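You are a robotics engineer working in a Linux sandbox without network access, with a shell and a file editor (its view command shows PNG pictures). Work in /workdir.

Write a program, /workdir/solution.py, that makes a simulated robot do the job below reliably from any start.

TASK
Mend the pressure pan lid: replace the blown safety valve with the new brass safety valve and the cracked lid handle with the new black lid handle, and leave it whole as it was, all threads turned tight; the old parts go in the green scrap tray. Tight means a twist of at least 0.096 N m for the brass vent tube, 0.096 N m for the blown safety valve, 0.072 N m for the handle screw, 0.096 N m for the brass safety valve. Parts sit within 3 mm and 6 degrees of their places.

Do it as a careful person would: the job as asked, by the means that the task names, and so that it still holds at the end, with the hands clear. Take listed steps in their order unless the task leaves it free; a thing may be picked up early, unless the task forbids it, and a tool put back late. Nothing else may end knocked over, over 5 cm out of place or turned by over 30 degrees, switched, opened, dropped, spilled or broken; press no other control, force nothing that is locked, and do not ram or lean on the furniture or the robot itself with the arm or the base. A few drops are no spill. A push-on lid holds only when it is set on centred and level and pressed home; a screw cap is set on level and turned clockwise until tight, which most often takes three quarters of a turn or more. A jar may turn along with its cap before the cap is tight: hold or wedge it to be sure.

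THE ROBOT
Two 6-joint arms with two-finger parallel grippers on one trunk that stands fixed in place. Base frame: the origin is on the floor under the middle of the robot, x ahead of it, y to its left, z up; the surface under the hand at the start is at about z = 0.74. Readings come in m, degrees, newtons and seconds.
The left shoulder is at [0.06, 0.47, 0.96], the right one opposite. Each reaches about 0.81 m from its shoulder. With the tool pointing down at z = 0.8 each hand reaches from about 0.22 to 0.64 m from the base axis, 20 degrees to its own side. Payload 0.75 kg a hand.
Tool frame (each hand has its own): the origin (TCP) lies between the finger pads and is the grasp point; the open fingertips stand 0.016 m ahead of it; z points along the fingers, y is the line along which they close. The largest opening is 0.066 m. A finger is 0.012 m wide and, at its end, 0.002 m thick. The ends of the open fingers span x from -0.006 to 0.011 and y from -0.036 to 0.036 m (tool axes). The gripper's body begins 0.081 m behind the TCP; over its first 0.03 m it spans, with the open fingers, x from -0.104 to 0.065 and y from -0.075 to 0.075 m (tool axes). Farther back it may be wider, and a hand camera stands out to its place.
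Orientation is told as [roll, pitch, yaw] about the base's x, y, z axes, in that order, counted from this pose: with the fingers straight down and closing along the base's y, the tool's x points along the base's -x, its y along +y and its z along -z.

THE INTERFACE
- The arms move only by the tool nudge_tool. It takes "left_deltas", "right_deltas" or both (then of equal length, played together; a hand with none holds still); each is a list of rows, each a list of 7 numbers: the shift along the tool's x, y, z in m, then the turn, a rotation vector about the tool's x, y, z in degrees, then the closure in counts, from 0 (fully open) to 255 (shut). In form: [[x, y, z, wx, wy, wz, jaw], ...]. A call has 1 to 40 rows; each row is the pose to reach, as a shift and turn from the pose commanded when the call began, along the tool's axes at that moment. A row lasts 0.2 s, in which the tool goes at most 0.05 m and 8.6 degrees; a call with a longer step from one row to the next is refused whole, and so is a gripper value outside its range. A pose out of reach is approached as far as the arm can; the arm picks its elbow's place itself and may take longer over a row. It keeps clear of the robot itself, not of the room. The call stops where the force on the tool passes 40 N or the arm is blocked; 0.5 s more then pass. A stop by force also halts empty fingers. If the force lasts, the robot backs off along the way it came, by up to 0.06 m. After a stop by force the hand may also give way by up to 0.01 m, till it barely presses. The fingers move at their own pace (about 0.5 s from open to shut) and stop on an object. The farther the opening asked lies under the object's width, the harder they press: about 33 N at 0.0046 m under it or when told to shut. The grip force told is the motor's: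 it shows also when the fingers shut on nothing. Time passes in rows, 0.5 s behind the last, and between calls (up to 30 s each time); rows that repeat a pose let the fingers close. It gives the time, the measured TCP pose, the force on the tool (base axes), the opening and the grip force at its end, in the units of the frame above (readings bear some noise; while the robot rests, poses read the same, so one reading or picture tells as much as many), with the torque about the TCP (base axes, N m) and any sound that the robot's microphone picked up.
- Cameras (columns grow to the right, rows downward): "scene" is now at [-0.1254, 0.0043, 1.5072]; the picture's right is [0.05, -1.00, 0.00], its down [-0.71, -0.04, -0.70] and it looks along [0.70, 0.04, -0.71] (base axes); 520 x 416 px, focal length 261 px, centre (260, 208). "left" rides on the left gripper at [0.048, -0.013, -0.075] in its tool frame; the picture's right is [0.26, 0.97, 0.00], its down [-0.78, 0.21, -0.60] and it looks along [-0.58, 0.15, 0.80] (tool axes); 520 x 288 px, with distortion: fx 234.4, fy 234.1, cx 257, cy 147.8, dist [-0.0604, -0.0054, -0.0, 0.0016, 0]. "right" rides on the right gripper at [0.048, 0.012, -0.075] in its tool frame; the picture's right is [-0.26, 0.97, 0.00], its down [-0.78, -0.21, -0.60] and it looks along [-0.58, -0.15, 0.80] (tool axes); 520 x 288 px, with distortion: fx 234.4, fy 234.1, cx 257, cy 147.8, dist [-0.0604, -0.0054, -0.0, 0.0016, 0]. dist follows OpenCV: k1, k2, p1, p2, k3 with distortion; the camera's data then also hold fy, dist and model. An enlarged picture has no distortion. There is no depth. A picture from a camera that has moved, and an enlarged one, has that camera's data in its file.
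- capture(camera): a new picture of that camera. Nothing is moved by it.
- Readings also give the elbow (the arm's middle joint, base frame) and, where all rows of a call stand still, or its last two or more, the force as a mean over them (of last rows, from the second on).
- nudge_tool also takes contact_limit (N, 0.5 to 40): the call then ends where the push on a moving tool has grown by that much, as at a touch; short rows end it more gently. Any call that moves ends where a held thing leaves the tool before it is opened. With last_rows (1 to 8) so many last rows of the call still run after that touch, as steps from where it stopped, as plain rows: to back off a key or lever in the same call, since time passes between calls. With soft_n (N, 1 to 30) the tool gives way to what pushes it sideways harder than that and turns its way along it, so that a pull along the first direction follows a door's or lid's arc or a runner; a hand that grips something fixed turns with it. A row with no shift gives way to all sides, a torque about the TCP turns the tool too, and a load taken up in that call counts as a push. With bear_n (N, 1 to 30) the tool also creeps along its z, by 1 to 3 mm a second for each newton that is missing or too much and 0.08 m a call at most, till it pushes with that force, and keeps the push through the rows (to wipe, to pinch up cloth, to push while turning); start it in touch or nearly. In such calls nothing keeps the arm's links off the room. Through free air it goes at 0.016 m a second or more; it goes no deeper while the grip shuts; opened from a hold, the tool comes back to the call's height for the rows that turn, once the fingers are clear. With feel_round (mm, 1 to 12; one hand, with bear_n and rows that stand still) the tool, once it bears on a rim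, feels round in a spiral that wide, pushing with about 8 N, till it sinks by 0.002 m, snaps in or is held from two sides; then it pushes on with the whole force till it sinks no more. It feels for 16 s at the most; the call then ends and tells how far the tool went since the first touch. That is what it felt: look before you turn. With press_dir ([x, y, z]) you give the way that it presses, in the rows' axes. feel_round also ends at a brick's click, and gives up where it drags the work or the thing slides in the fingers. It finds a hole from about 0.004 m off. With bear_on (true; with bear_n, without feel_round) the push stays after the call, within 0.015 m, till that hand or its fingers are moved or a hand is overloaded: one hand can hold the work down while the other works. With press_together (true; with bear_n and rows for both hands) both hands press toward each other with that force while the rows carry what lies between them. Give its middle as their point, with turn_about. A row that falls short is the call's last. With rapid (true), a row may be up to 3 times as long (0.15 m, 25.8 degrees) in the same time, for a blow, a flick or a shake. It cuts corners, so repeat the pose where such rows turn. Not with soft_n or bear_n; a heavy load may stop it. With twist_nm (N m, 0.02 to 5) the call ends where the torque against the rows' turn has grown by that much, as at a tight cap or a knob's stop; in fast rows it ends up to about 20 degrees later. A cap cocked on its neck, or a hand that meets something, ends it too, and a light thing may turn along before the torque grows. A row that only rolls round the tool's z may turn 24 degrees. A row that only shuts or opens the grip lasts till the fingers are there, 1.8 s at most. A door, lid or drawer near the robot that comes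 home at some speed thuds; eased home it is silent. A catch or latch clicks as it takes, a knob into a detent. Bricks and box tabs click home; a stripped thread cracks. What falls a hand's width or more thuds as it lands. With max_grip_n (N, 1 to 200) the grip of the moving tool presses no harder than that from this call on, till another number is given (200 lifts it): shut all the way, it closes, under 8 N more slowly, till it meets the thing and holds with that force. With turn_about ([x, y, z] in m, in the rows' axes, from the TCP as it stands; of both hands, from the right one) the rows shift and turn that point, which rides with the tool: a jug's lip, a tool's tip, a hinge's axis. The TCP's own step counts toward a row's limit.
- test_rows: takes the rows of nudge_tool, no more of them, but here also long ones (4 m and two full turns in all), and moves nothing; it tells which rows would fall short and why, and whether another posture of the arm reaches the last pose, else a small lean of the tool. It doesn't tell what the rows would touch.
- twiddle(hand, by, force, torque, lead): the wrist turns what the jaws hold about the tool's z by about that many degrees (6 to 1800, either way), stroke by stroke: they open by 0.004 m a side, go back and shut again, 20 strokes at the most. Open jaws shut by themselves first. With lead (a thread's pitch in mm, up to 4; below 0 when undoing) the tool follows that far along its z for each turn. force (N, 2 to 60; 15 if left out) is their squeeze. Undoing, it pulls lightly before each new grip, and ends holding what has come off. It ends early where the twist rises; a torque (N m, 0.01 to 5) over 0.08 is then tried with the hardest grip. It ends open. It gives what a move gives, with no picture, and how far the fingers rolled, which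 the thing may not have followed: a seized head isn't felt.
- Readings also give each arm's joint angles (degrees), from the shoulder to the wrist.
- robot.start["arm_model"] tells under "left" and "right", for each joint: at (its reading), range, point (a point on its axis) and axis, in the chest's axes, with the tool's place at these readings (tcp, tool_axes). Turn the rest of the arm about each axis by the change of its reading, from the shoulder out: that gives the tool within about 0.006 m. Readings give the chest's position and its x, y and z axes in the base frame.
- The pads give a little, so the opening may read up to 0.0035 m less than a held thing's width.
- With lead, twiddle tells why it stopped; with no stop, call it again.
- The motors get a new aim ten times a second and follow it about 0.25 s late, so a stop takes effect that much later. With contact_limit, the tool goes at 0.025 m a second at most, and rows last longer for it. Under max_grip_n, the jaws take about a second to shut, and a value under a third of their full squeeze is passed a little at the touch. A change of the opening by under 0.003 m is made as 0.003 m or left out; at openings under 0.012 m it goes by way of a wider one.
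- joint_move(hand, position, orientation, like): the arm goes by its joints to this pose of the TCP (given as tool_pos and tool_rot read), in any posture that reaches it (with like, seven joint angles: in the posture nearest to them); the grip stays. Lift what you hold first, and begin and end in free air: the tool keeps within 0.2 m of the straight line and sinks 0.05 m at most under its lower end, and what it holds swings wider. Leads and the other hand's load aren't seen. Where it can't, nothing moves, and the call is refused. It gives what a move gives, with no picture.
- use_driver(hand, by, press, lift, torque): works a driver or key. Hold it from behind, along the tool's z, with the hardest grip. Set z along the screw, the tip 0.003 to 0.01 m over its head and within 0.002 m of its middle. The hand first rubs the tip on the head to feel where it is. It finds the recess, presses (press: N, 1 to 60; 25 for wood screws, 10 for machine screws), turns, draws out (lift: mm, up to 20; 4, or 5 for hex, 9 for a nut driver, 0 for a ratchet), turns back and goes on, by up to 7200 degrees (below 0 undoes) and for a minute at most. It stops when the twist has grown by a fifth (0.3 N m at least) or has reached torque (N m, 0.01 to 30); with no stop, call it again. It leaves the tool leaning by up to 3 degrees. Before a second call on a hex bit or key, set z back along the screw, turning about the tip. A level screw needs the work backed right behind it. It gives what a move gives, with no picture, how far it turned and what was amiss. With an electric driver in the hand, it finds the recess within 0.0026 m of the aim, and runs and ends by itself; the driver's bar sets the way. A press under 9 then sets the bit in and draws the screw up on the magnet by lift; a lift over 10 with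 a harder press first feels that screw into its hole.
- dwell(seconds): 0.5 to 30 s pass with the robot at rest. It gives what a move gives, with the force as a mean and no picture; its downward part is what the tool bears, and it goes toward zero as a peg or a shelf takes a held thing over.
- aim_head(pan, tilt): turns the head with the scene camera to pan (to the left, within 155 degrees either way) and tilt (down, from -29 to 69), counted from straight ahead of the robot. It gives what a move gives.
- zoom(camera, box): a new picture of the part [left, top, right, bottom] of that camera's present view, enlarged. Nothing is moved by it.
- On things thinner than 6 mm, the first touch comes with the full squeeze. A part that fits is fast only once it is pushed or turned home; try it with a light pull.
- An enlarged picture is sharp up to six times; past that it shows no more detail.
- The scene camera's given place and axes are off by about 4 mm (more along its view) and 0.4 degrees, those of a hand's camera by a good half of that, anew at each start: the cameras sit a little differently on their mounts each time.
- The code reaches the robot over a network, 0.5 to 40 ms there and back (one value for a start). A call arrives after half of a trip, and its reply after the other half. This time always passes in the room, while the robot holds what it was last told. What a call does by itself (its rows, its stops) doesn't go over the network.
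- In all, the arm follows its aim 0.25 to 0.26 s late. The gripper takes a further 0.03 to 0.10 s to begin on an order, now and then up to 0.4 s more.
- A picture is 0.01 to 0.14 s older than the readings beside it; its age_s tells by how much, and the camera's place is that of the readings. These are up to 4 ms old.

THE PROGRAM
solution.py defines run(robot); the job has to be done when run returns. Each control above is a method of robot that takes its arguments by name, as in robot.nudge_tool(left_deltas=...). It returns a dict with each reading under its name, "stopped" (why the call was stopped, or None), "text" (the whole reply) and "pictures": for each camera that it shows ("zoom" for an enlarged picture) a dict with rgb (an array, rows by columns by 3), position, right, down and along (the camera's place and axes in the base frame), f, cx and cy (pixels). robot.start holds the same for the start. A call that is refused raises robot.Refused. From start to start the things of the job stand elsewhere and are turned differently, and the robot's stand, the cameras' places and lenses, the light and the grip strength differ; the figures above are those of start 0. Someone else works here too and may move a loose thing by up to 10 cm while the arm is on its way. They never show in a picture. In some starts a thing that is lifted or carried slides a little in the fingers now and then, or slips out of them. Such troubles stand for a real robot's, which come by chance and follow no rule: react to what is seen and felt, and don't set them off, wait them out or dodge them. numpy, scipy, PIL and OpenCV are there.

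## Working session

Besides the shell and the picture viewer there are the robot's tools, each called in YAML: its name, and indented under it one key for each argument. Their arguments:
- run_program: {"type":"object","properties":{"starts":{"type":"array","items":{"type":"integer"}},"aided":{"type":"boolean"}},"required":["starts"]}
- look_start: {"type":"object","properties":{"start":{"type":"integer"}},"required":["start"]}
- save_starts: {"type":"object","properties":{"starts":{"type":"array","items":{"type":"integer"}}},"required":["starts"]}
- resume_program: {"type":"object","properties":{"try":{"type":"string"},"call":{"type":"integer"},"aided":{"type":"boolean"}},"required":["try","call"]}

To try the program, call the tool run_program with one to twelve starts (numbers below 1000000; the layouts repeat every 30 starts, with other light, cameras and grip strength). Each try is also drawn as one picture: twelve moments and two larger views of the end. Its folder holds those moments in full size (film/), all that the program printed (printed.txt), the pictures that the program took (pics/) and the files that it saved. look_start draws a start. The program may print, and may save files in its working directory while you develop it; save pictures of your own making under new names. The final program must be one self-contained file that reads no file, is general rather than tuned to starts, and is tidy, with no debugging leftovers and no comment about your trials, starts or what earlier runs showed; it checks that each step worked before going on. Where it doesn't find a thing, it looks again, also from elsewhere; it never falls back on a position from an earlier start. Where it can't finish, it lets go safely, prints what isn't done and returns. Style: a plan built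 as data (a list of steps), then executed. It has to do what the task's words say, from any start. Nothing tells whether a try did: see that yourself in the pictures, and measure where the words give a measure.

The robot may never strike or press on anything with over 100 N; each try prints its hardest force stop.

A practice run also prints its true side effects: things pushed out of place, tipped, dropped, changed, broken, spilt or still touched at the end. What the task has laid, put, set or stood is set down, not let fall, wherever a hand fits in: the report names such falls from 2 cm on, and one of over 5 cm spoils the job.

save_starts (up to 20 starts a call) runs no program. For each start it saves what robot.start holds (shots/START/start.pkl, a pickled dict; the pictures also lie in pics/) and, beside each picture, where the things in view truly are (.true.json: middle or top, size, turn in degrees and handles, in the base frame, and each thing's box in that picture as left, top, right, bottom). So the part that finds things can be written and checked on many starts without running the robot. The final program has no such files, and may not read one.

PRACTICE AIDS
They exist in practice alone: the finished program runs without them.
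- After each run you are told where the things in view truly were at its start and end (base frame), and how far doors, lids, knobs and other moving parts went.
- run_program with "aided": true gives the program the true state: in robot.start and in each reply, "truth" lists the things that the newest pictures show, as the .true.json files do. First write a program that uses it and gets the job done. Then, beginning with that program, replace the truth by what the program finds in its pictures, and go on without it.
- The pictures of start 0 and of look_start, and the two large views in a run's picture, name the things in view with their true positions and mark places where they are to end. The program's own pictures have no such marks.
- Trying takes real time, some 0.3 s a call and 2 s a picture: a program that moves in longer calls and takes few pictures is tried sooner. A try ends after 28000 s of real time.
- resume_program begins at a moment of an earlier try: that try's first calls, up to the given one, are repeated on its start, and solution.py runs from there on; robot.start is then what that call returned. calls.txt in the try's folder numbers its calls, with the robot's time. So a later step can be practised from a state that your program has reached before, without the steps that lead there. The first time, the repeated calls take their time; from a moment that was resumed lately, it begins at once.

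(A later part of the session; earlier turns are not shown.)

```bash
cd /workdir; cat src/20_vision.py src/30_models.py
```

```text
# ---------------------------------------------------------------- pictures and edge fitting

class View:
    """One picture with the pose of its camera in the frame that the models are placed in."""

    def __init__(self, picture, frame=None):
        self.rgb = np.asarray(picture["rgb"])
        self.height, self.width = self.rgb.shape[:2]
        axes = np.array([picture["right"], picture["down"], picture["along"]], float).T
        u, _, v = np.linalg.svd(axes)
        self.camera = pose(picture["position"], u @ v)
        if frame is not None:
            self.camera = frame @ self.camera
        self.focal = np.array([picture["f"], picture.get("fy") or picture["f"]], float)
        self.centre = np.array([picture["cx"], picture["cy"]], float)
        dist = picture.get("dist")
        self.dist = np.zeros(5) if dist is None else np.asarray(dist, float)
        self.tone = cv2.GaussianBlur(np.log(self.rgb.astype(np.float32) + 22), (0, 0), 0.8)

    @property
    def eye(self):
        return self.camera[:3, 3]

    def bend(self, xy):
        k1, k2, p1, p2, k3 = self.dist
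        x, y = xy[..., 0], xy[..., 1]
        r2 = np.minimum(x * x + y * y, 3.0)
        gain = 1 + r2 * (k1 + r2 * (k2 + r2 * k3))
        return np.stack([x * gain + 2 * p1 * x * y + p2 * (r2 + 2 * x * x),
                         y * gain + p1 * (r2 + 2 * y * y) + 2 * p2 * x * y], -1)

    def project(self, points):
        local = (np.asarray(points, float) - self.eye) @ self.camera[:3, :3]
        return self.bend(local[..., :2] / np.maximum(local[..., 2:], 1e-4)) * self.focal + self.centre

    def rays(self, pixels):
        seen = (np.asarray(pixels, float) - self.centre) / self.focal
        xy = seen.copy()
        for _ in range(8):
            xy += seen - self.bend(xy)
        return np.concatenate([xy, np.ones_like(xy[..., :1])], -1) @ self.camera[:3, :3].T

    def at_height(self, pixels, z):
        rays = self.rays(pixels)
        return self.eye + rays * (z - self.eye[2]) / np.minimum(rays[..., 2:], -1e-6)

    def scale(self, point):
        """Pixels per metre at a point."""
        return self.focal[0] / max((point - self.eye) @ self.camera[:3, 2], 0.01)

    def inside(self, pixels, margin=0.0):
        return ((pixels > margin) & (pixels < np.array([self.width, self.height]) - margin)).all(-1)

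    def read(self, image, pixels):
        where = (np.asarray(pixels) - 0.5).astype(np.float32)
        return cv2.remap(image, where[..., 0], where[..., 1], cv2.INTER_LINEAR, borderMode=cv2.BORDER_REPLICATE)


class Outline:
    """Points on those edges of a placed model that a view shows, in the model's frame."""

    def __init__(self, view, model, place, others=(), spacing=4.0, most=700):
        eye = carry(inv(place), view.eye)
        starts, ends, weights = [], [], []
        for part in model:
            if part.weight > 0:
                a, b = part.edges(eye)
                starts.append(a), ends.append(b), weights.append(np.full(len(a), part.weight))
        starts, ends, weights = (np.concatenate(x) for x in (starts, ends, weights))
        a, b = view.project(carry(place, starts)), view.project(carry(place, ends))
        size = np.array([view.width, view.height])
        outside = (np.maximum(a, b) < 0).any(1) | (np.minimum(a, b) > size).any(1)
        lengths = np.where(outside, 0.0, np.minimum(np.linalg.norm(b - a, axis=1), 2000.0))
        total = np.cumsum(lengths)
        marks = np.arange(0.5, total[-1] if len(total) else 0.0, max(spacing, lengths.sum() / (2 * most)))
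        edge = np.searchsorted(total, marks)
        along = (1 - (total[edge] - marks) / lengths[edge])[:, None]
        points = starts[edge] + along * (ends - starts)[edge]
        keep = view.inside(view.project(carry(place, points)), 3)
        keep &= ~hidden(view.eye, carry(place, points), [(model, place)], -0.12 * MM)
        for other, where, margin in others:
            keep &= ~hidden(view.eye, carry(place, points), [(other, where)], margin)
        self.view = view
        self.points, self.weights = points[keep], weights[edge][keep]
        self.tangents = unit((ends - starts)[edge][keep])

    def in_picture(self, place):
        pixels = self.view.project(carry(place, self.points))
        along = unit(self.view.project(carry(place, self.points + 1e-4 * self.tangents)) - pixels)
        return pixels, along, along[:, ::-1] * (1, -1)

    def contrast(self, place, reach):
        """Edge strength across each point, at whole pixels from -reach to reach."""
        pixels, along, across = self.in_picture(place)
        line = pixels[:, None] + across[:, None] * np.arange(-reach - 1, reach + 2)[:, None]
        tone = sum(self.view.read(self.view.tone, line + step * along[:, None]) for step in (-1.5, 0, 1.5)) / 3
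        strength = np.sqrt(((tone[:, 2:] - tone[:, :-2]) ** 2).mean(2))
        return pixels, across, strength * self.view.inside(line[:, 1:-1], 1)

    def match(self, place, spread):
        """For each point the likeliest edge near it: where it is, its normal and how clear it is."""
        reach = int(np.clip(2.5 * spread, 3, 40))
        pixels, across, strength = self.contrast(place, reach)
        mid, before, after = strength[:, 1:-1], strength[:, :-2], strength[:, 2:]
        offsets = np.arange(-reach + 1, reach) + np.clip(
            0.5 * (after - before) / np.maximum(2 * mid - before - after, 1e-6), -0.5, 0.5)
        clear = np.clip(mid - 0.025, 0, None) / (mid + 0.06) * (mid >= before) * (mid > after)
        best = (clear * np.exp(-0.5 * (offsets / spread) ** 2)).argmax(1)
        rows = np.arange(len(pixels))
        return pixels + across * offsets[rows, best][:, None], across, clear[rows, best]


def hidden(eye, points, bodies, margin):
    out = np.zeros(len(points), bool)
    for model, place in bodies:
        back = inv(place)
        local_eye, local = carry(back, eye), carry(back, points)
        for part in model:
            if isinstance(part, Solid) and len(points):
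                out |= part.hides(local_eye, local, margin)
    return out


class Fit:
    """A model's fitted place. `score` is the share of its edges that the pictures confirm, and `doubt`
    the covariance of the place, along and round its own axes at the point `about`."""

    def __init__(self, place, score=0.0, count=0, about=None, doubt=None):
        self.place, self.score, self.count, self.about, self.doubt = place, score, count, about, doubt


def doubts(shift_by, turn_by):
    """The covariance of a place that is unsure along (m) and round (degrees) its three axes."""
    return np.diag(np.r_[np.broadcast_to(shift_by, 3), np.broadcast_to(turn_by, 3)] ** 2 + 1e-14)


def fit(views, model, place, doubt, about=(0, 0, 0), others=(), start=2.0 * MM, expected=None):
    """Slide a model onto its edges. `doubt` is how far it may stray from `expected`, along and round its
    own axes at the point `about`; `start` is how far off its edges may be at first."""
    about, slack = np.asarray(about, float), np.linalg.cholesky(doubt)
    expected = place if expected is None else expected
    probes = np.diag([1e-5] * 3 + [1e-2] * 3)
    outlines = []
    for step, share in enumerate((1, 1, 0.7, 0.5, 0.35, 0.25, 0.15, 0.1, 0.05, 0, 0)):
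        if step % 4 == 0:
            outlines = [o for o in (Outline(v, model or v.model, place, others) for v in views) if len(o.points) > 3]
        if not outlines:
            return Fit(place, about=about, doubt=doubt)
        slopes, misses, weights, spreads, worths = [], [], [], [], []
        for outline in outlines:
            scale = outline.view.scale(carry(place, about))
            spread = max(share * start * scale, 1.0, 0.2 * MM * scale)
            goal, across, clear = outline.match(place, spread)
            pixels = outline.view.project(carry(place, outline.points))
            nudged = [outline.view.project(carry(place @ twist(p, about), outline.points)) for p in probes]
            slopes.append(np.stack([((n - pixels) * across).sum(1) for n in nudged], 1) / probes.diagonal())
            misses.append(((goal - pixels) * across).sum(1))
            weights.append(clear * outline.weights)
            spreads.append(np.full(len(clear), spread))
            worths.append(np.full(len(clear), min(0.15, 50 / len(clear))))
        slope, miss, weight, spread, worth = (np.concatenate(x) for x in (slopes, misses, weights, spreads, worths))
        strayed = np.linalg.solve(slack, twist_of(inv(expected) @ place, about))
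        move, scaled = np.zeros(6), slope @ slack
        for _ in range(4):
            trust = worth * weight / (spread ** 2 * 0.5 + (miss - slope @ move) ** 2)
            left = np.linalg.inv(scaled.T @ (scaled * trust[:, None]) + np.eye(6))
            move = slack @ left @ (scaled.T @ (trust * miss) - strayed)
        place = place @ twist(move, about)
    full = np.concatenate([o.weights for o in outlines])
    score = (np.minimum(weight * 2, full) * (np.abs(miss - slope @ move) < 1.2 * spread)).sum() / full.sum()
    return Fit(place, float(score), len(miss), about, slack @ left @ slack.T)


def responses(view, shrink):
    """For eight directions, how clearly an edge runs across each at every pixel of the shrunk picture."""
    small = cv2.resize(view.tone, None, fx=1 / shrink, fy=1 / shrink, interpolation=cv2.INTER_AREA)
    gx, gy = (cv2.Sobel(small, cv2.CV_32F, dx, 1 - dx) / 4 for dx in (1, 0))
    xx, xy, yy = (gx * gx).mean(2), (gx * gy).mean(2), (gy * gy).mean(2)
    strength = np.sqrt(xx + yy)
    clear = np.clip(strength - 0.02, 0, None) / (strength + 0.07)
    maps = []
    for a in np.arange(8) * np.pi / 8:
        share = (xx * np.cos(a) ** 2 + xy * np.sin(2 * a) + yy * np.sin(a) ** 2) / (xx + yy + 1e-9)
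        maps.append((clear * (share ** 3 - 0.3)).astype(np.float32))
    return maps


def seek(view, model, places, reach, about=(0, 0, 0), others=(), grain=0.8 * MM, keep=3, level=False):
    """Slide the outline of each trial place across the picture by up to `reach`; gives the best places."""
    scale = view.scale(carry(places[0], about))
    shrink = max(1, int(round(grain * scale)))
    span = int(np.ceil(reach * scale / shrink))
    maps = [np.pad(m, span + 1) for m in responses(view, shrink)]
    found = []
    for place in places:
        outline = Outline(view, model, place, others, spacing=max(3.0, 1.5 * shrink), most=250)
        if len(outline.points) < 8:
            continue
        pixels, _, across = outline.in_picture(place)
        bins = np.round(np.arctan2(across[:, 1], across[:, 0]) * 8 / np.pi).astype(int) % 8
        total = np.zeros((2 * span + 1,) * 2, np.float32)
        for (u, v), k, weight in zip((pixels / shrink).astype(int) + 1, bins, outline.weights):
            total += weight * maps[k][v:v + 2 * span + 1, u:u + 2 * span + 1]
        total /= outline.weights.sum()
        for _ in range(keep):
            v, u = np.unravel_index(total.argmax(), total.shape)
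            point = carry(place, about)
            pixel = view.project(point) + (np.array([u, v]) - span) * shrink
            there = (view.at_height(pixel, point[2]) if level
                     else view.eye + view.rays(pixel) * view.focal[0] / view.scale(point))
            found.append((float(total[v, u]), pose(there - point) @ place))
            total[max(v - 2, 0):v + 3, max(u - 2, 0):u + 3] = -1
    return sorted(found, key=lambda f: -f[0])[:keep]


# ---------------------------------------------------------------- the things, in mm
# Every part of the lid is drawn where it sits on the whole lid: origin on the table under the lid's
# middle, x along the handle. Screws and valves have their origin under the middle of the head.

def sections(*cuts):
    return [(x, side * y, z) for x, y, heights in cuts for side in (-1, 1) for z in heights]


def fingers(opening):
    corners = ((-1.7, -0.07, 16), (8.34, -0.07, 16), (-1.7, 1.5, 16), (8.34, 1.5, 16),
               (-12.2, 2.8, -14), (13, 2.8, -14), (-4, 19, -14), (14.2, 14.8, -14))
    return [Solid([(x, side * (opening / MM / 2 + y), z) for x, y, z in corners], fold=180) for side in (-1, 1)]


def hand(opening):
    roots = [Solid([(x, side * (opening / MM / 2 + y), z) for x in (-25, 20) for y in (2, 25) for z in (-12, -70)],
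                   weight=0) for side in (-1, 1)]
    return fingers(opening) + roots


SCREW = [lathe([(4.5, 0), (4.5, 2.8), (3.64, 4)]), Ring(0, 0, 4, 2.75), lathe([(2, -18), (2.5, -17.3), (2.5, 0)], fold=60)]
VALVE = [lathe([(10.3, 0), (10.3, 11.8)], n=6), Ring(0, 0, 11.8, 4.6), lathe([(3.9, -6.8), (3.9, 0)])]
SCREW_SEATS = [shift(x * MM, 0, 52 * MM) for x in (86, 110)]
VALVE_SEAT = shift(46 * MM, 0, 36 * MM)
SCREW_HEADS = [lathe([(4.5, 52), (4.5, 54.8), (3.64, 56)], x) for x in (86, 110)] + [Ring(x, 0, 56, 2.75) for x in (86, 110)]
GUARD = [box(77, 121, 13, 50, 52), box(121, 123, 16.8, 50, 72)]
GUARD_HOLES = [Ring(x, 0, 52, 3.33) for x in (86, 110)]
HANDLE = [box(74, 124, 15, 36, 50),
          rounded(sections((36, 9.24, (53.2, 54.4)), (71.1, 11.94, (53.2, 54.4))), 3),
          rounded(sections((127.5, 10.7, (36.1, 46)), (160.6, 8.07, (36.1, 46))), 4),
          rounded(sections((160.6, 8.07, (36.1, 46)), (242, 11.4, (36.1, 46)), (247.4, 9.25, (36.1, 46)),
                           (250.9, 5.7, (36.1, 46))), 4),
          rounded(sections((235.9, 7.55, (3, 36)), (245.2, 7.55, (3, 36))), 3)]
HANDLE_HOLES = [Ring(x, 0, 50, 3.16) for x in (86, 110)]
LID = [lathe([(99, 0), (99, 16.8)], n=96), lathe([(88, 20.3), (74.6, 28.6)], n=96),
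       lathe([(11, 28.7), (9.5, 36)]), lathe([(11, 28.7), (9.5, 36)], 46), box(75.4, 122, 13.6, 21, 36),
       lathe([(14.8, 46.7), (14.8, 67), (7.9, 71.4)]), lathe([(7.9, 71.4), (7.9, 80)])]
BOSSES = [lathe([(4.85, 36), (4.85, 39.8), (4, 41.3)], x) for x in (86, 110)] + [Ring(x, 0, 41.3, 2.6) for x in (86, 110)]
```

```bash
cd /workdir; cat src/40_arm.py; cat exp/dev.py exp/common.py
```

```text
# ---------------------------------------------------------------- the arms

JOINTS = [0, 1, 3, 4, 5, 6]
LEAD_UP = np.array([0.10, 0.52, 0.32, 0.10, 0.12, 0.10])
LEAD_DOWN = np.array([0.10, 0.98, 0.30, 0.10, 0.12, 0.10])
LEAD_AT_REST = (LEAD_UP - LEAD_DOWN) / 2
SOFTNESS = np.array([0.1, 0.22, 0.18, 0.0, 0.0, 0.0])
OFFSET_DOUBT = np.array([1.0, 1.0, 1.0, 2.0, 2.0, 2.0])
SURE = 0.5
JAW_COUNTS, JAW_OPENINGS = [255, 210, 200, 150, 80, 0], [0.0, 11.8, 14.0, 26.9, 45.1, 66.1]


class Trouble(Exception):
    """A step did not work."""


class Link:
    """Calls the robot and keeps its newest readings."""

    def __init__(self, robot):
        self.robot, self.now, self.arms = robot, robot.start, []

    def call(self, control, **arguments):
        reply = getattr(self.robot, control)(**arguments)
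        if "left_tool_pos" in reply:
            self.now = reply
            for arm in self.arms:
                arm.read()
        return reply

    def picture(self, camera):
        return self.call("capture", camera=camera)["pictures"][camera]

    def enlarged(self, camera, view, pixel, times):
        half = np.array([view.width, view.height]) / times / 2
        middle = np.clip(pixel, half, (view.width, view.height) - half)
        corners = [float(x) for x in (*(middle - half), *(middle + half))]
        return self.call("zoom", camera=camera, box=corners)["pictures"]["zoom"]


class Chain:
    """The kinematics of one arm, angles in degrees."""

    def __init__(self, model, chest):
        self.zero = np.array(model["at"])[JOINTS]
        self.limits = np.array(model["range"])[JOINTS]
        self.points = carry(chest, np.array(model["point"])[JOINTS])
        self.axes = unit(np.array(model["axis"])[JOINTS]) @ chest[:3, :3].T
        u, _, v = np.linalg.svd(np.array(model["tool_axes"]).T)
        self.end = chest @ pose(model["tcp"], u @ v)

    def walk(self, joints):
        """The tool's pose, and a point on each joint's axis with its direction."""
        motion, points, axes = np.eye(4), [], []
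        for point, axis, angle in zip(self.points, self.axes, joints - self.zero):
            points.append(carry(motion, point)), axes.append(motion[:3, :3] @ axis)
            motion = motion @ twist(np.r_[0, 0, 0, axis * angle], point)
        return motion @ self.end, np.array(points), np.array(axes)

    def forward(self, joints):
        return self.walk(joints)[0]

    def slopes(self, joints, point):
        """How a point that rides with the tool shifts (m) and turns (degrees) for a degree of each joint."""
        _, points, axes = self.walk(joints)
        return np.vstack([np.radians(np.cross(axes, point - points)).T, axes.T])

    def solve(self, goal, joints):
        """The joint angles nearest to the given ones that reach a pose, or None."""
        joints, weights = np.array(joints, float), np.r_[[300.0] * 3, [1.0] * 3]
        for _ in range(60):
            here = self.forward(joints)
            miss = twist_of(goal @ inv(here), here[:3, 3]) * weights
            if np.abs(miss).max() < 1e-3:
                return joints
            slopes = self.slopes(joints, here[:3, 3]) * weights[:, None]
            step = np.linalg.solve(slopes.T @ slopes + 1e-4 * np.eye(6), slopes.T @ miss)
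            joints += step * min(1.0, 12 / max(np.abs(step).max(), 1e-9))
        return None


def between(a, b, share):
    return pose(a[:3, 3] + share * (b[:3, 3] - a[:3, 3]),
                turn(share * turn_of(b[:3, :3] @ a[:3, :3].T)) @ a[:3, :3])


def gap(a, b):
    """How far two poses lie apart, in m and in degrees."""
    return np.linalg.norm(a[:3, 3] - b[:3, 3]), np.linalg.norm(turn_of(a[:3, :3].T @ b[:3, :3]))


class Arm:
    """One arm with its hand and camera.

    The joints truly stand a few degrees off their readings; `offsets` is learnt from every look at a
    thing that lies level. They also stick: `lead` is how far each joint's command is ahead of it."""

    def __init__(self, link, side):
        self.link, self.side = link, side
        start = link.robot.start
        chest = pose(start["chest position"], np.array(start["chest axes"], float).T)
        self.chain = Chain(start["arm_model"][side], chest)
        self.offsets, self.doubt = np.zeros(6), np.diag(np.r_[OFFSET_DOUBT ** 2, np.ones(4)])
        self.learnt_at, self.landmark = None, None
        self.mount = np.eye(4)
        self.jaw, self.touching = 0.0, False
        self.read()
        self.aim = self.joints + self.felt_lead()
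        link.arms.append(self)

    def reading(self, name):
        return np.array(self.link.now[f"{self.side}_{name}"], float)

    def read(self):
        rot = Rotation.from_euler("xyz", self.reading("tool_rot"), degrees=True).as_matrix() @ DOWNWARD
        self.told = pose(self.reading("tool_pos"), rot)
        angles = self.reading("joint angles")[JOINTS]
        solved = self.chain.solve(self.told, angles)
        self.joints = angles if solved is None else solved
        self.opening = float(self.reading("opening"))
        self.force = self.reading("mean force" if f"{self.side}_mean force" in self.link.now else "wrist_force")

    def felt_lead(self):
        """How far the commands lead the joints, by the force reading. Friction shows in it only by half."""
        wrist = self.chain.walk(self.joints)[1][4]
        torques = -np.degrees(self.force @ self.chain.slopes(self.joints, wrist)[:3])
        return SOFTNESS * torques * (1 if self.touching else 2)

    @property
    def tool(self):
        return self.chain.forward(self.joints + self.offsets)

    def joints_for(self, goal, near=None):
        joints = self.chain.solve(goal, (self.joints if near is None else near) + self.offsets)
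        return None if joints is None else joints - self.offsets

    def set_jaw(self, opening):
        if opening is not None:
            self.jaw = float(np.interp(opening / MM, JAW_OPENINGS, JAW_COUNTS))

    def play(self, aims, jaws=None, **options):
        """One call through the given joint commands. Gives the reply."""
        back = inv(self.chain.forward(self.aim))
        steps = [back @ self.chain.forward(aim) for aim in aims]
        jaws = [self.jaw] * len(aims) if jaws is None else jaws
        rows = [[float(x) for x in (*step[:3, 3], *turn_of(step[:3, :3]), jaw)] for step, jaw in zip(steps, jaws)]
        reply = self.link.call("nudge_tool", **{f"{self.side}_deltas": rows}, **options)
        felt = self.joints + self.felt_lead()
        if reply["stopped"] or "bear_n" in options:
            self.aim = felt
        else:
            self.aim = aims[-1] if self.touching else (aims[-1] + felt) / 2
        return reply

    def route(self, goals, pace, turn_pace):
        """Joint commands along straight lines through the goals, each joint led by what it sticks."""
        aims, here, joints, lead = [], self.tool, self.joints, self.aim - self.joints
        for goal in goals:
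            length, angle = gap(here, goal)
            rows = int(max(1, np.ceil(length / pace), np.ceil(angle / turn_pace)))
            for row in range(1, rows + 1):
                reached = self.joints_for(between(here, goal, row / rows), joints)
                if reached is None:
                    raise Trouble(f"a place is out of the {self.side} arm's reach")
                way = reached - joints
                lead = lead + np.minimum(np.abs(way) * rows / 0.1, 1) * (np.where(way > 0, LEAD_UP, -LEAD_DOWN) - lead)
                aims.append(reached + lead)
                joints = reached
            here = goal
        return aims

    def move(self, *goals, opening=None, pace=0.03, turn_pace=7.0, **options):
        """Go through the goals. Gives why the move was stopped, or None."""
        self.set_jaw(opening)
        aims = self.route(goals, pace, turn_pace)
        calls = int(np.ceil(len(aims) / 24))
        for part in np.array_split(np.array(aims), calls):
            stopped = self.play(list(part), **options)["stopped"]
            if stopped:
                return stopped
        return None

    def bear(self, newtons=0.0):
        """Take the strain off the joints, so that they don't creep on, and leave a push straight down."""
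        levers = np.degrees(self.chain.slopes(self.joints, self.told[:3, 3])[2])
        self.play([self.joints + LEAD_AT_REST - newtons * SOFTNESS * levers] * 3)

    def settle(self, goal, point=(0, 0, 0.016), level=0.5 * MM, height=0.6 * MM, tries=10):
        """Small steps till a point of the tool is at its goal. Gives what is left."""
        for _ in range(tries):
            here = carry(self.tool, point)
            miss = carry(goal, point) - here
            if np.linalg.norm(miss[:2]) < level and abs(miss[2]) < height:
                break
            slopes = self.chain.slopes(self.joints + self.offsets, here)
            want = np.r_[miss, turn_of(goal[:3, :3] @ self.tool[:3, :3].T)]
            weights = np.r_[1 / level, 1 / level, 1 / height, 1.0, 1.0, 1.0]
            best = None
            for chosen in JOINT_CHOICES:
                part = slopes[:, chosen] * weights[:, None]
                step = np.linalg.lstsq(part, want * weights, rcond=None)[0]
                cost = ((part @ step - want * weights) ** 2).sum() + ((part * STICK[chosen]) ** 2).sum()
                if best is None or cost < best[0]:
                    best = cost, chosen, step
            _, chosen, step = best
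            aim = self.joints.copy()
            aim[chosen] += 0.8 * step + np.where(step > 0, LEAD_UP[chosen], -LEAD_DOWN[chosen]) * (SOFTNESS[chosen] > 0)
            self.play([aim] * 2)
        return carry(goal, point) - carry(self.tool, point)

    def grip(self, opening, **options):
        """Move only the fingers. Gives the opening reached."""
        self.set_jaw(opening)
        self.play([self.aim] * 2, **options)
        return self.opening

    # ------------------------------------------------------------ seeing

    def views(self, *targets, whole=True):
        """The camera's picture and, for each (point, times), an enlarged one round that point."""
        frame = self.tool @ self.mount @ inv(self.told)
        wide = View(self.link.picture(self.side), frame)
        return [wide] * whole + [View(self.link.enlarged(self.side, wide, wide.project(point), times), frame)
                                 for point, times in targets]

    def in_view(self):
        """The hand, as something that hides other things."""
        return hand(self.opening), self.tool, 2.5 * MM

    def sight(self, views, model, place, about, stray=None, others=(), starts=None):
        """Fit a thing that lies level, and improve the joint offsets by it. `stray` is how far (m, degrees)
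        it may lie from `place`; without it, it hasn't moved since this arm's last look."""
        doubt = self.doubt.copy()
        if self.learnt_at is not None:
            travel = np.abs(self.joints - self.learnt_at)
            doubt[:6, :6] += np.diag(0.02 ** 2 + (0.004 * travel) ** 2 + (0.002 * travel[:5].sum()) ** 2)
        if stray is not None:
            doubt[6:], doubt[:, 6:] = 0.0, 0.0
            doubt[6:, 6:] = np.diag([stray[0], stray[0], 0.4 * MM, stray[1]]) ** 2
        point = carry(place, about)
        slopes = np.zeros((6, 10))
        slopes[:, :6] = -self.chain.slopes(self.joints + self.offsets, point)
        slopes[:3, 6:9], slopes[5, 9] = np.eye(3), 1.0
        slopes = np.kron(np.eye(2), place[:3, :3].T) @ slopes
        spread = slopes @ doubt @ slopes.T + doubts(0.2 * MM, 0.1)
        others = [self.in_view(), *others]
        seen = max((fit(views, model, start, spread, about, others, expected=place) for start in starts or [place]),
                   key=lambda f: f.score)
        if seen.score < SURE:
            return seen
        gain = doubt @ slopes.T @ np.linalg.inv(spread)
        change = gain @ twist_of(inv(place) @ seen.place, np.asarray(about, float))
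        self.doubt = doubt - gain @ (spread - seen.doubt) @ gain.T
        before = self.tool
        self.offsets, self.learnt_at = self.offsets + change[:6], self.joints
        for view in views:
            view.camera = self.tool @ inv(before) @ view.camera
        found = self.tool @ inv(before) @ seen.place
        level = spin(yaw_of(found)) @ spin(-yaw_of(place)) @ pose(rot=place[:3, :3])
        seen.place = pose(carry(found, about) - carry(level, about)) @ level
        return seen

    def calibrate(self):
        """Find how the camera sits on its mount, from how it sees the fingers."""
        about, groups = np.array([0.003, 0, 0.016]), []
        for opening in (0.014, 0.05):
            self.grip(opening)
            back = inv(self.tool)
            tips = [about] if opening < 0.02 else [about + (0, side * self.opening / 2, 0) for side in (-1, 1)]
            views = self.views(*[(carry(self.tool, tip - (0, 0, 0.006)), 3.5) for tip in tips], whole=False)
            for view in views:
                view.camera, view.model = back @ view.camera, fingers(self.opening)
            groups += views
        tries = [fit(groups, None, place, doubts(3 * MM, 0.25), (0.048, 0, -0.075), expected=np.eye(4), start=3 * MM)
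                 for _, place in seek(groups[0], groups[0].model, [np.eye(4)], 7 * MM, about, grain=0.3 * MM)]
        best = max(tries, key=lambda f: f.score)
        self.mount = shift(0.6 * MM, 0, -0.8 * MM) @ inv(best.place) @ self.mount
        return best


STICK = np.array([0.08, 0.12, 0.12, 0.10, 0.10, 0.10])
JOINT_CHOICES = [[j for j in range(6) if k >> j & 1] for k in range(1, 64)]

# ======== dev only
import pickle,time as _time
np.set_printoptions(precision=2,suppress=True,linewidth=200)
def tw(a,b,about=(0,0,0)): return twist_of(inv(a)@b,np.array(about,float))*[1e3,1e3,1e3,1,1,1]
def thing(truth,name): return [t for t in truth if t['name']==name]
REC=[]; CALLS=[]; TAG=['']
_call=Link.call
def _spy(s,control,**k):
    r=_call(s,control,**k)
    CALLS.append(dict(control=control,args=k,tag=TAG[0],reply={a:v for a,v in r.items() if a not in('pictures',)}))
    for c,p in r.get('pictures',{}).items():
        REC.append(dict(cam=k.get('camera'),kind=c,pic=p,tag=TAG[0],call=len(CALLS),read={a:v for a,v in s.now.items() if a not in('pictures','text','truth','arm_model')},truth=r.get('truth')))
    return r
Link.call=_spy
_views=Arm.views
def _v(s,*a,**k):
    n=len(REC); out=_views(s,*a,**k)
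    for r in REC[n:]: r['frame']=s.tool@s.mount@inv(s.told); r['tool']=s.tool
    return out
Arm.views=_v
def dump(**extra):
    for r in REC:
        r['pic']=dict(r['pic']); 
        if not isinstance(r['pic']['rgb'],bytes): r['pic']['rgb']=cv2.imencode('.png',np.asarray(r['pic']['rgb']))[1].tobytes()
    pickle.dump(REC,open('rec.pkl','wb')); pickle.dump(dict(calls=CALLS,**extra),open('calls.pkl','wb'))
def show(a,tag=''):
    L=a.link.now; h=a.side
    print(tag,'#%d'%len(CALLS),'t',L['t'],'F',L[h+'_wrist_force'],'T',L[h+'_torque'],'op',L[h+'_opening'],L[h+'_grip_force'],'q',a.joints.round(1),L.get('stopped') or '')
def down(yaw): return turn((0,0,yaw))@DOWNWARD
LOG=open('log.txt','w'); T0=_time.time()
def P(*a): print(*a,file=LOG); LOG.flush()
def show(a,tag=''):
    L=a.link.now; h=a.side
    P(tag,'#%d'%len(CALLS),'t',L['t'],'real',round(_time.time()-T0),'F',a.force.round(1),'T',L[h+'_torque'],'op',L[h+'_opening'],L[h+'_grip_force'],'q',a.joints.round(1),L.get('stopped') or '')
def look_lid(a,L,M,about,stray=None,zoom=3,reach=0):
    V=a.views((carry(L,about),zoom))
    c=None if reach==0 else [p for s,p in seek(V[1],M,[L],reach,about,[a.in_view()])]
    f=a.sight(V,M,L,about,stray,starts=c)
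    P('look',round(f.score,2),f.count,'new',tw(L,f.place,about)[[0,1,2,5]],'offs',a.offsets)
    for r,v in zip(REC[-2:],V): r['L']=f.place; r['frame']=a.tool@a.mount@inv(a.told); r['tool']=a.tool
    return f.place
def truths(*names):
    T=REC[-1]['truth']
    return [(t['centre'],t['yaw'],t['tilt']) for t in T if any(n in t['name'] for n in names)]
def strokes2(a,n,first,last,wide=0.013,**k):
    a.set_jaw(wide); op=a.jaw; rolls=[]; jaws=[]
    def go(f,t,j):
        m=int(np.ceil(abs(t-f)/23.9))
        for i in range(1,m+1): rolls.append(f+(t-f)*i/m); jaws.append(j)
    go(0,first,op)
    for i in range(n):
        rolls.append(first); jaws.append(255); go(first,last,255); rolls.append(last); jaws.append(op)
        go(last,first if i<n-1 else 0,op)
    return a.play([a.aim+ROLL*x for x in rolls],jaws,**k)
ROLL=np.array([0,0,0,0,0,-1.0])
def begin(robot):
    link=Link(robot); a=Arm(link,'left'); b=Arm(link,'right')
    T=robot.start['truth']
    w=np.array(thing(T,'small whistle weight')[0]['centre']); yaw=thing(T,'pressure pan lid')[0]['yaw']
    L=flat(w[0],w[1],0.74,yaw)
    b.move(pose((0.3,-0.4,1.05),down(0)))
    f=a.calibrate(); P('mount',f.score,tw(np.eye(4),a.mount))
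    return link,a,b,L
TIP=np.array([0,0,0.016])
def state(a,b,**k): return dict(arms=[{n:getattr(x,n) for n in('offsets','doubt','learnt_at','mount','jaw','aim','touching')} for x in(a,b)],start={n:v for n,v in a.link.robot.start.items() if n in('arm_model','chest position','chest axes')},**k)
def resume(robot,S):
    robot.start.update(S['start']); link=Link(robot); A=[Arm(link,'left'),Arm(link,'right')]
    for x,d in zip(A,S['arms']): x.__dict__.update(d)
    return link,A[0],A[1]

def loadS(run,k):
    return pickle.loads(BLOB)
def shots(a,tag,*targets,**extra):
    TAG[0]=tag; n=len(REC); V=a.views(*targets)
    for r in REC[n:]: r.update(extra)
    P('shots',tag,n,len(REC)-1); return V
def strokes3(a,n,first,last,wide,hold=1,start=0,**k):
    a.set_jaw(wide); op=a.jaw; rolls=[]; jaws=[]
    def go(f,t,j):
        m=int(np.ceil(abs(t-f)/23.9))
        for i in range(1,m+1): rolls.append(f+(t-f)*i/m); jaws.append(j)
    go(0,first,op)
    for i in range(n):
        rolls.append(first); jaws.append(255); go(first,last,255); rolls+=[last]*(1+hold); jaws+=[255]*hold+[op]
        go(last,first if i<n-1 else 0,op)
    return a.play([a.aim+ROLL*x for x in rolls],jaws,**k)
```

```bash
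cd /workdir; cat exp/e14.py exp/e15.py exp/e16.py exp/e17.py; cat tools/base.py tools/rec.py tools/calls.py; ls runs; ls runs/020_start5; cat runs/020_start5/log.txt
```

```text
def run(robot):
  S={}
  try:
    link,a,b=resume(robot,SAVED); L=SAVED['L']; about=np.array([0.098,0,0.052]); M=LID+HANDLE+GUARD
    def peek(tag):
        a.views((carry(L,(x*MM,0,0.056)),4),whole=False); P(tag,len(CALLS),len(REC)-1,link.now['t'],tw(at(0),a.tool,TIP)[:3],a.force.round(1),a.opening,[(t['centre'],t['yaw'],t['tilt'],t['foot_top_z']) for t in REC[-1]['truth'] if 'screw' in t['name'] and 'handle' in t['name']],truths('pan lid'),'real',round(_time.time()-T0))
    def at(h): return L@shift(x*MM,0,52*MM+7.65*MM*np.sin(np.radians(lean)))@pose(rot=turn((0,-lean,0))@down(0))@shift(-0.3*MM,0,-0.016-h*MM)
    x,lean,half=110,13,21
    a.touching=True; a.aim=a.joints+a.felt_lead(); peek('start')
    for i in range(3): strokes2(a,2,half,-half); peek('more')
    a.grip(0); peek('shut')
    a.touching=False; T=a.tool
    a.move(shift(0,0,0.006)@T,pace=0.003); peek('up')
    a.move(shift(0,0,0.001)@T,pace=0.003); peek('down'); a.grip(0.014); peek('open')
    a.move(at(26)); L=look_lid(a,L,M,about,(0.003,2))
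    x,lean,half=86,0,19
    a.move(at(26),opening=0.014); L=look_lid(a,L,M,about)
    a.move(at(7)); P('settle',a.settle(at(6),height=2*MM,level=0.7*MM)*1e3); L=look_lid(a,L,M,about)
    a.move(at(2),pace=0.003); P(tw(at(0),a.tool,TIP)); a.touching=True; a.move(at(-1),pace=0.003); P(tw(at(0),a.tool,TIP)); show(a); a.bear(4); show(a)
    for i in range(16):
        r=strokes2(a,6,half,-half); peek('stroke')
    S[0]=state(a,b,L=L,call=len(CALLS))
    a.touching=False
    a.move(at(30)); L=look_lid(a,L,M,about,(0.003,2)); S[1]=state(a,b,L=L,call=len(CALLS))
  finally: dump(S=S)
def shots(a,tag,*targets,**extra):
    TAG[0]=tag; n=len(REC); V=a.views(*targets)
    for r in REC[n:]: r.update(extra)
    P('shots',tag,n,len(REC)-1); return V
def run(robot):
  S={}
  try:
    link,a,b=resume(robot,SAVED); L=SAVED['L']; about=np.array([0.098,0,0.052])
    b.calibrate()
    V=a.views((carry(L,about),3)); T=REC[-1]['truth']
    H=a.sight(V,HANDLE,L,about,(0.002,2)); P('handle',H.score,tw(L,H.place,about)); H=H.place
    def at(x,z,lean=0,yaw=0,F=None): return (H if F is None else F)@shift(x*MM,0,z*MM)@spin(yaw)@pose(rot=turn((0,-lean,0))@down(0))@shift(-0.3*MM,0,-0.016)
    for k,(x,lean) in enumerate(((84.5,0),(110,13))):
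        a.move(at(x,75,lean),opening=0.018); a.move(at(x,62,lean)); a.settle(at(x,61,lean),height=2*MM,level=0.7*MM); a.move(at(x,55,lean),pace=0.003); P('grip',a.grip(0))
        a.move(shift(0,0,0.03)@a.tool,pace=0.005); shots(a,'screw in hand',(carry(a.tool,(0,0,0.018)),4)); P(truths('handle screw'))
        a.move(shift(0,0,0.04)@a.tool)
        spot=pose((0.31+0.05*k,0.335,0.74+0.016+0.024),down(-60))
        a.move(shift(0,0,0.08)@spot); a.move(spot,pace=0.01);  shots(a,'screw in hand',(carry(a.tool,(0,0,0.018)),4)); a.grip(0.03); a.move(shift(0,0,0.07)@spot); shots(a,'lying screw',((0.31+0.05*k,0.335,0.745),3))
    a.move(at(110,110),opening=0.05); V=shots(a,'guard',(carry(H,about),3),L=H)
    G=a.sight(V,GUARD,H,about,(0.003,4)); P('guard',G.score,tw(H,G.place,about)); G=G.place
    a.move(at(124.6,80,F=G)); a.move(at(124.6,58,F=G),pace=0.006); P('grip',a.grip(0)); a.move(shift(0,0,0.04)@a.tool,pace=0.01); shots(a,'guard in hand',(carry(a.tool,(0.02,0,0.018)),2.5)); P(truths('guard'))
    spot=pose((0.33,0.05,0.74+0.016+0.009),down(-90))
    a.move(shift(0,0,0.09)@spot); a.move(spot,pace=0.01); a.grip(0.05); a.move(shift(0,0,0.09)@spot); shots(a,'guard on table',((0.33,0.07,0.745),3))
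    a.move(at(98,100),opening=0.05); shots(a,'old handle',(carry(H,about),3),L=H)
    a.move(pose((0.42,0.42,0.98),down(-20)))
    S[0]=state(a,b,L=L,H=H,call=len(CALLS))
    b.move(at(200,110,-30),opening=0.05); V=shots(b,'old handle R',(carry(H,(0.15,0,0.05)),2),L=H)
    c=[p for s,p in seek(V[0],HANDLE,[H],0.025,(0.15,0,0.05),[b.in_view()])]
    f=b.sight(V,HANDLE,H,(0.15,0,0.05),(0.003,1),starts=c); P('R sees',f.score,tw(H,f.place,about),b.offsets); H=f.place
    b.move(at(175,70,-30)); b.move(at(175,35,-30),pace=0.008); P('grip',b.grip(0)); show(b)
    b.move(shift(0,0,0.04)@b.tool,pace=0.008); shots(b,'handle in R',(carry(H,(0.10,0,0.09)),2)); show(b); P(truths('cracked'))
    hold=inv(H)@at(175,35,-30); t=thing(T+robot.start.get('truth',[]),'scrap tray'); c=(0.437,-0.151)
    goal=flat(c[0],c[1],0.744,0)@shift(-0.144,0,0)
    b.move(shift(0,0,0.06)@goal@hold); b.move(goal@pose(rot=turn((0,0,0)))@hold,pace=0.008); show(b); b.grip(0.05); b.move(shift(0,0,0.1)@b.tool); shots(b,'in scrap'); P(truths('cracked'))
    b.move(pose((0.3,-0.4,1.05),down(0)))
    for x,z,lean,yaw in ((110,100,0,0),(110,70,0,0),(70,100,0,0),(90,100,0,60),(90,100,20,-50),(90,90,-25,0)):
        a.move(at(x,z,lean,yaw,L),opening=0.06); V=shots(a,'bare',(carry(L,(0.098,0,0.036)),3.5),(carry(L,(0.046,0,0.042)),4),L=L)
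        f=a.sight(V,LID[:4]+LID[5:],L,(0.05,0,0.04),(0.004,0.01)); P('lid',f.score,tw(L,f.place,about),truths('pan lid')[0])
        for r in REC[-3:]: r['frame']=a.tool@a.mount@inv(a.told); r['L']=f.place
    S[1]=state(a,b,L=f.place,call=len(CALLS))
    R=flat(0.458,0.507,0.744,-2)
    for x,z,lean,yaw in ((0,110,0,0),(-40,80,0,0),(0,90,0,60),(0,90,20,-60),(-30,90,-25,0)):
        a.move(at(x,z,lean,yaw,R),opening=0.06); V=shots(a,'rack',(carry(R,(-0.03,0,0.02)),2),L=R)
  finally: dump(S=S)
def shots(a,tag,*targets,**extra):
    TAG[0]=tag; n=len(REC); V=a.views(*targets)
    for r in REC[n:]: r.update(extra)
    P('shots',tag,n,len(REC)-1); return V
def run(robot):
  S={}
  try:
    link,a,b=resume(robot,SAVED); L=SAVED['L']; about=np.array([0.098,0,0.052]); CALLS.extend([CALLS[-1]]*(233-len(CALLS)))
    a.aim=a.joints+a.felt_lead(); b.aim=b.joints+b.felt_lead(); b.jaw=255; a.jaw=60
    b.offsets=np.array([-0.48,-0.16,0.58,0.4,1.04,0.94])
    def at(x,z,lean=0,yaw=0,F=None): return (L if F is None else F)@shift(x*MM,0,z*MM)@spin(yaw)@pose(rot=turn((0,-lean,0))@down(0))@shift(-0.3*MM,0,-0.016)
    hold=at(175,35,-30,0,np.eye(4))
    goal=flat(0.41,-0.151,0.744,0)@shift(-0.144,0,0)@twist(np.array([0,0,0,0,-12,0.]),np.array([0.245,0,0]))
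    b.move(shift(0,0,0.07)@goal@hold); b.move(shift(0,0,0.004)@goal@hold,pace=0.008); show(b); b.grip(0.05); b.move(shift(-0.02,0,0.08)@b.tool); shots(b,'in scrap'); P(truths('cracked'))
    b.move(pose((0.3,-0.4,1.05),down(0)))
    for x,z,lean,yaw in ((110,100,0,0),(110,70,0,0),(70,100,0,0),(90,100,0,60),(90,100,20,-50),(90,90,-15,0)):
        a.move(at(x,z,lean,yaw,L),opening=0.06); V=shots(a,'bare',(carry(L,(0.098,0,0.036)),3.5),(carry(L,(0.046,0,0.042)),4),L=L)
        f=a.sight(V,LID[:4]+LID[5:],L,(0.05,0,0.04),(0.004,0.01)); P('lid',f.score,tw(L,f.place,about),truths('pan lid')[0])
        for r in REC[-3:]: r['frame']=a.tool@a.mount@inv(a.told); r['L']=f.place
    S[1]=state(a,b,L=f.place,call=len(CALLS))
    R=flat(0.458,0.507,0.744,-2)
    for x,z,lean,yaw in ((0,110,0,0),(-40,80,0,0),(0,90,0,60),(0,90,20,-60),(-30,90,-15,0)):
        a.move(at(x,z,lean,yaw,R),opening=0.06); V=shots(a,'rack',(carry(R,(-0.03,0,0.02)),2),L=R)
  finally: dump(S=S)
def run(robot):
  S={}
  try:
    link,a,b=resume(robot,SAVED); L=SAVED['L']; about=np.array([0.06,0,0.04])
    a.aim=a.joints+a.felt_lead()
    HEX=[lathe([(10.3,36.3),(10.3,48)],46,n=6),Ring(46,0,48,4.5)]
    def at(x,z,lean=0,yaw=0,F=None): return (L if F is None else F)@shift(x*MM,0,z*MM)@spin(yaw)@pose(rot=turn((0,-lean,0))@down(0))@shift(0,0,-0.016)
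    def peek(tag):
        V=a.views(); P(tag,len(CALLS),len(REC)-1,link.now['t'],tw(at(46,38.5),a.tool,TIP),a.force.round(1),link.now['left_torque'],a.opening,[(t['centre'],t['yaw'],t['tilt'],t['foot_top_z']) for t in REC[-1]['truth'] if 'blown' in t['name']],truths('pan lid')[0],'real',round(_time.time()-T0))
    def tq(r): return round(float(np.array(r['left_torque'])@a.told[:3,2]),3)
    a.move(at(46,90),opening=0.028); L=look_lid(a,L,LID+BOSSES+HEX,about,(0.003,2))
    a.move(at(46,55)); L=look_lid(a,L,LID+BOSSES+HEX,about); a.settle(at(46,52),height=2*MM,level=0.7*MM)
    a.move(at(46,39),pace=0.004); a.settle(at(46,38.5),height=0.7*MM,level=0.8*MM); a.bear(0); a.grip(0); peek('shut')
    for i in range(10):
        r=a.play([a.aim-ROLL*(0.5 if i<6 else 6.75)]*3); P('loosen',i,tq(r),a.joints[5].round(2),a.aim[5].round(2),r['text'][-60:] if 'sound' in r['text'] or 'heard' in r['text'] else '')
    peek('30'); a.grip(0.028); a.play([a.aim+ROLL*15,a.aim+ROLL*30])
    for i in range(10):
        strokes3(a,4,30,-30,0.028,hold=0); peek('stroke')
        if i%2: S[i]=state(a,b,L=L,call=len(CALLS))
    a.play([a.aim+ROLL*15,a.aim+ROLL*30]); a.grip(0); peek('shut'); a.move(shift(0,0,0.03)@a.tool,pace=0.005); peek('up'); shots(a,'valve in hand',(carry(a.tool,(0,0,0.012)),2.5))
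    a.move(at(90,100)); shots(a,'seat',(carry(L,(0.046,0,0.036)),4),L=L)
    a.move(at(90,90,0,50)); shots(a,'seat',(carry(L,(0.046,0,0.036)),4),L=L)
    S['out']=state(a,b,L=L,call=len(CALLS))
  finally: dump(S=S)
import glob,sys,pickle,time
for f in sorted(glob.glob('/workdir/src/[1-3]*.py'))+['/workdir/tools/draw.py','/workdir/tools/bundle.py']: exec(open(f).read())
sys.path.insert(0,'/workdir/tools')
from rec import *
np.set_printoptions(precision=2,suppress=True,linewidth=170)
def tw(a,b,about=(0,0,0)): return twist_of(inv(a)@b,np.array(about,float))*[1e3,1e3,1e3,1,1,1]
import pickle,cv2,numpy as np,sys
sys.path.insert(0,'/workdir/tools')
from mont import mont
def load(run):
    R=pickle.load(open(f'/workdir/runs/{run}/rec.pkl','rb'))
    for r in R:
        if isinstance(r['pic']['rgb'],bytes): r['pic']['rgb']=cv2.imdecode(np.frombuffer(r['pic']['rgb'],np.uint8),1)
    return R
def bgr(r,gamma=1.0):
    im=r['pic']['rgb'][...,::-1].copy()
    if gamma!=1: im=(255*(im/255.)**gamma).astype(np.uint8)
    return im
def lab(im,t):
    cv2.putText(im,str(t),(3,14),0,0.5,(0,0,0),3);cv2.putText(im,str(t),(3,14),0,0.5,(0,255,255),1); return im
if __name__=='__main__':
    R=load(sys.argv[1]); cols=int(sys.argv[2]); sc=float(sys.argv[3]); g=float(sys.argv[4])
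    idx=[int(i) for i in sys.argv[5:]]
    if not idx: print(' '.join(f"{i}:{r['tag']}/{r['kind'][0]}{r['pic']['f']/234.4:.0f}" for i,r in enumerate(R)))
    else: mont([lab(cv2.resize(bgr(R[i],g),None,fx=sc,fy=sc,interpolation=cv2.INTER_AREA if sc<1 else cv2.INTER_CUBIC),i) for i in idx],'/workdir/view/a.png',cols)
import glob,sys,pickle
for f in sorted(glob.glob('/workdir/src/[1-4]*.py')): exec(open(f).read())
np.set_printoptions(precision=2,suppress=True,linewidth=200)
def loadcalls(run,side='left'):
    D=pickle.load(open(f'/workdir/runs/{run}/calls.pkl','rb')); n=int(run.split('start')[1].split('_')[0])
    st=pickle.load(open(f'/workdir/shots/{n%30 if n%30<20 else 0}/start.pkl','rb'))
    ch=Chain(st['arm_model'][side],pose(st['chest position']))
    def told(r): return pose(r[side+'_tool_pos'],Rotation.from_euler('xyz',r[side+'_tool_rot'],degrees=True).as_matrix()@DOWNWARD)
    def q(r): return ch.solve(told(r),np.array(r[side+'_joint angles'])[JOINTS])
    return D,ch,told,q,st
if __name__=='__main__':
    side=sys.argv[4] if len(sys.argv)>4 else 'left'
    D,ch,told,q,st=loadcalls(sys.argv[1],side); prev=st; lag=np.zeros(6)
    for i,c in enumerate(D['calls']):
        r=c['reply']
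        if 'left_tool_pos' not in r: continue
        rows=c['args'].get(side+'_deltas')
        if rows and int(sys.argv[2])<=i+1<=int(sys.argv[3]):
            q0=q(prev); w=np.array(rows[-1]); dc=ch.solve(told(prev)@pose(w[:3],turn(w[3:6])),q0)-q0; dm=q(r)-q0; lag+=dc-dm
            print(i+1,len(rows),' | '.join(f'{a:5.2f} {b:5.2f} {l:5.2f}' for a,b,l in zip(dc,dm,lag)),(told(r)[:3,3]-told(prev)[:3,3])*1e3,r[side+'_wrist_force'],r[side+'_torque'],r[side+'_opening'],(r['stopped'] or '')[:30])
        prev=r
002_start1
003_start0
004_start1
004_start10
004_start11
004_start13
004_start19
004_start2
004_start3
004_start4
004_start5
004_start7
004_start8
004_start9
005_start0
006_start0
007_start0
008_start0
008_start5
009_start5
010_start5
011_start5
012_start0
012_start1
012_start5
013_start5
014_start0
014_start1
014_start5
015_start13
015_start5
016_start0
017_start5
018_start5
019_start5
020_start5
calls.pkl
calls.txt
film
film.png
log.txt
pics
printed.txt
rec.pkl
solution.py
look 0.55 827 new [ 0.26 -1.84  0.21 -0.73] offs [-0.61  0.22 -0.64  2.57  0.68  0.5 ]
look 0.57 910 new [-0.48  0.26  0.1   0.01] offs [-0.54  0.33 -0.77  2.45  0.82  0.63]
shut 280 4 514.8 [ 0.4  -0.51  1.43 -0.02  0.3  -0.05] [ 0.5 -0.4 -0.2] [-0.27, -0.32, -0.08] 0.0167 [([0.416, 0.179, 0.779], -84.0, 0, [0.769, 0.788])] ([0.412, 0.213, 0.761], -84.0, 0) real 33
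loosen 0 0.028 -45.19 -44.94 
loosen 1 0.084 -45.18 -44.81 
loosen 2 0.127 -44.65 -44.48 
loosen 3 0.041 -44.08 -44.03 
loosen 4 0.059 -43.38 -43.45 
loosen 5 0.09 -42.89 -42.92 
loosen 6 0.044 -36.45 -36.31 
loosen 7 0.136 -29.99 -29.77 
loosen 8 0.057 -22.38 -22.7 
loosen 9 0.067 -15.82 -15.89 
30 291 5 526.0 [  0.76  -0.83   1.55  -0.27   0.28 -29.26] [ 2.6 -1.6 -0.1] [0.02, 0.21, -0.06] 0.0167 [([0.415, 0.179, 0.779], -56.0, 0, [0.769, 0.788])] ([0.398, 0.209, 0.76], -61.0, 0) real 54
stroke 295 6 537.6 [-0.88 -1.28  0.72 -0.11  0.1  -0.05] [-1.1  1.8 -1.5] [-0.14, -0.12, -0.01] 0.0279 [([0.415, 0.176, 0.779], 113.0, 0, [0.769, 0.788])] ([0.4, 0.145, 0.76], 63.0, 0) real 70
stroke 297 7 548.0 [-1.35 -1.64  0.31 -0.11  0.11 -0.15] [-0.7  1.3 -0.4] [-0.07, -0.09, 0.0] 0.0282 [([0.415, 0.176, 0.78], -32.0, 0, [0.77, 0.789])] ([0.4, 0.144, 0.76], 64.0, 0) real 83
stroke 299 8 557.9 [-1.54 -1.76 -0.19 -0.11  0.1   0.06] [ 1.3 -0.8 -0.3] [0.12, 0.09, -0.02] 0.0284 [([0.415, 0.174, 0.78], 139.0, 0, [0.771, 0.79])] ([0.4, 0.143, 0.76], 65.0, 0) real 94
stroke 301 9 568.2 [-1.52 -0.88 -0.28 -0.31  0.   -0.05] [ 0.3 -0.3 -0.1] [-0.02, -0.01, 0.02] 0.0288 [([0.416, 0.175, 0.781], -26.0, 0, [0.771, 0.79])] ([0.402, 0.143, 0.76], 66.0, 0) real 105
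stroke 303 10 578.4 [-1.23 -0.98 -0.29 -0.21  0.   -0.05] [-2.6  2.7 -0.4] [-0.11, -0.1, 0.01] 0.0288 [([0.415, 0.175, 0.781], 147.0, 0, [0.772, 0.791])] ([0.401, 0.143, 0.76], 67.0, 0) real 117
stroke 305 11 588.9 [-1.72 -1.06 -0.28 -0.41 -0.1   0.05] [ 1.6 -2.2  0.4] [0.09, 0.07, -0.06] 0.0282 [([0.415, 0.175, 0.782], -6.0, 0, [0.773, 0.792])] ([0.401, 0.143, 0.76], 67.0, 0) real 129
stroke 307 12 599.3 [-1.35 -1.67 -0.48 -0.32 -0.    0.25] [ 0.2 -1.6  0.2] [0.05, 0.01, -0.01] 0.0277 [([0.414, 0.174, 0.782], 174.0, 0, [0.773, 0.792])] ([0.401, 0.142, 0.76], 68.0, 0) real 140
stroke 309 13 609.8 [-0.63 -2.11 -0.4  -0.01  0.11 -0.14] [-4.   4.5  0.4] [-0.12, -0.11, -0.01] 0.0284 [([0.416, 0.173, 0.782], 45.0, 0, [0.773, 0.792])] ([0.403, 0.141, 0.76], 67.0, 0) real 152
stroke 311 14 619.6 [-1.49 -1.18 -0.38 -0.31  0.   -0.05] [ 2.4 -2.5  0. ] [0.16, 0.11, -0.02] 0.0279 [([0.415, 0.173, 0.782], -134.0, 0, [0.773, 0.792])] ([0.402, 0.141, 0.76], 68.0, 0) real 163
stroke 313 15 629.9 [-1.27 -1.46  0.02 -0.31  0.    0.05] [-1.4 -0.2  1.2] [0.0, -0.06, -0.01] 0.0284 [([0.416, 0.172, 0.782], 101.0, 0, [0.773, 0.792])] ([0.403, 0.14, 0.76], 68.0, 0) real 174
shut 316 16 632.1 [-0.61 -0.61 -0.27 -0.28  0.18 30.24] [-2.5  1.6 -0.1] [-0.06, -0.12, -0.02] 0.0183 [([0.413, 0.173, 0.782], 101.0, 0, [0.773, 0.792])] ([0.401, 0.141, 0.76], 69.0, 0) real 177
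up 318 17 634.0 [  0.    -2.14 -28.94   0.15   0.2   30.59] [ 1.  -0.7 -5. ] [-0.09, -0.17, -0.04] 0.0183 [([0.412, 0.174, 0.811], 101.0, 0, [0.801, 0.82])] ([0.4, 0.141, 0.76], 69.0, 0) real 179
shots valve in hand 18 19
shots seat 20 21
shots seat 22 23
```

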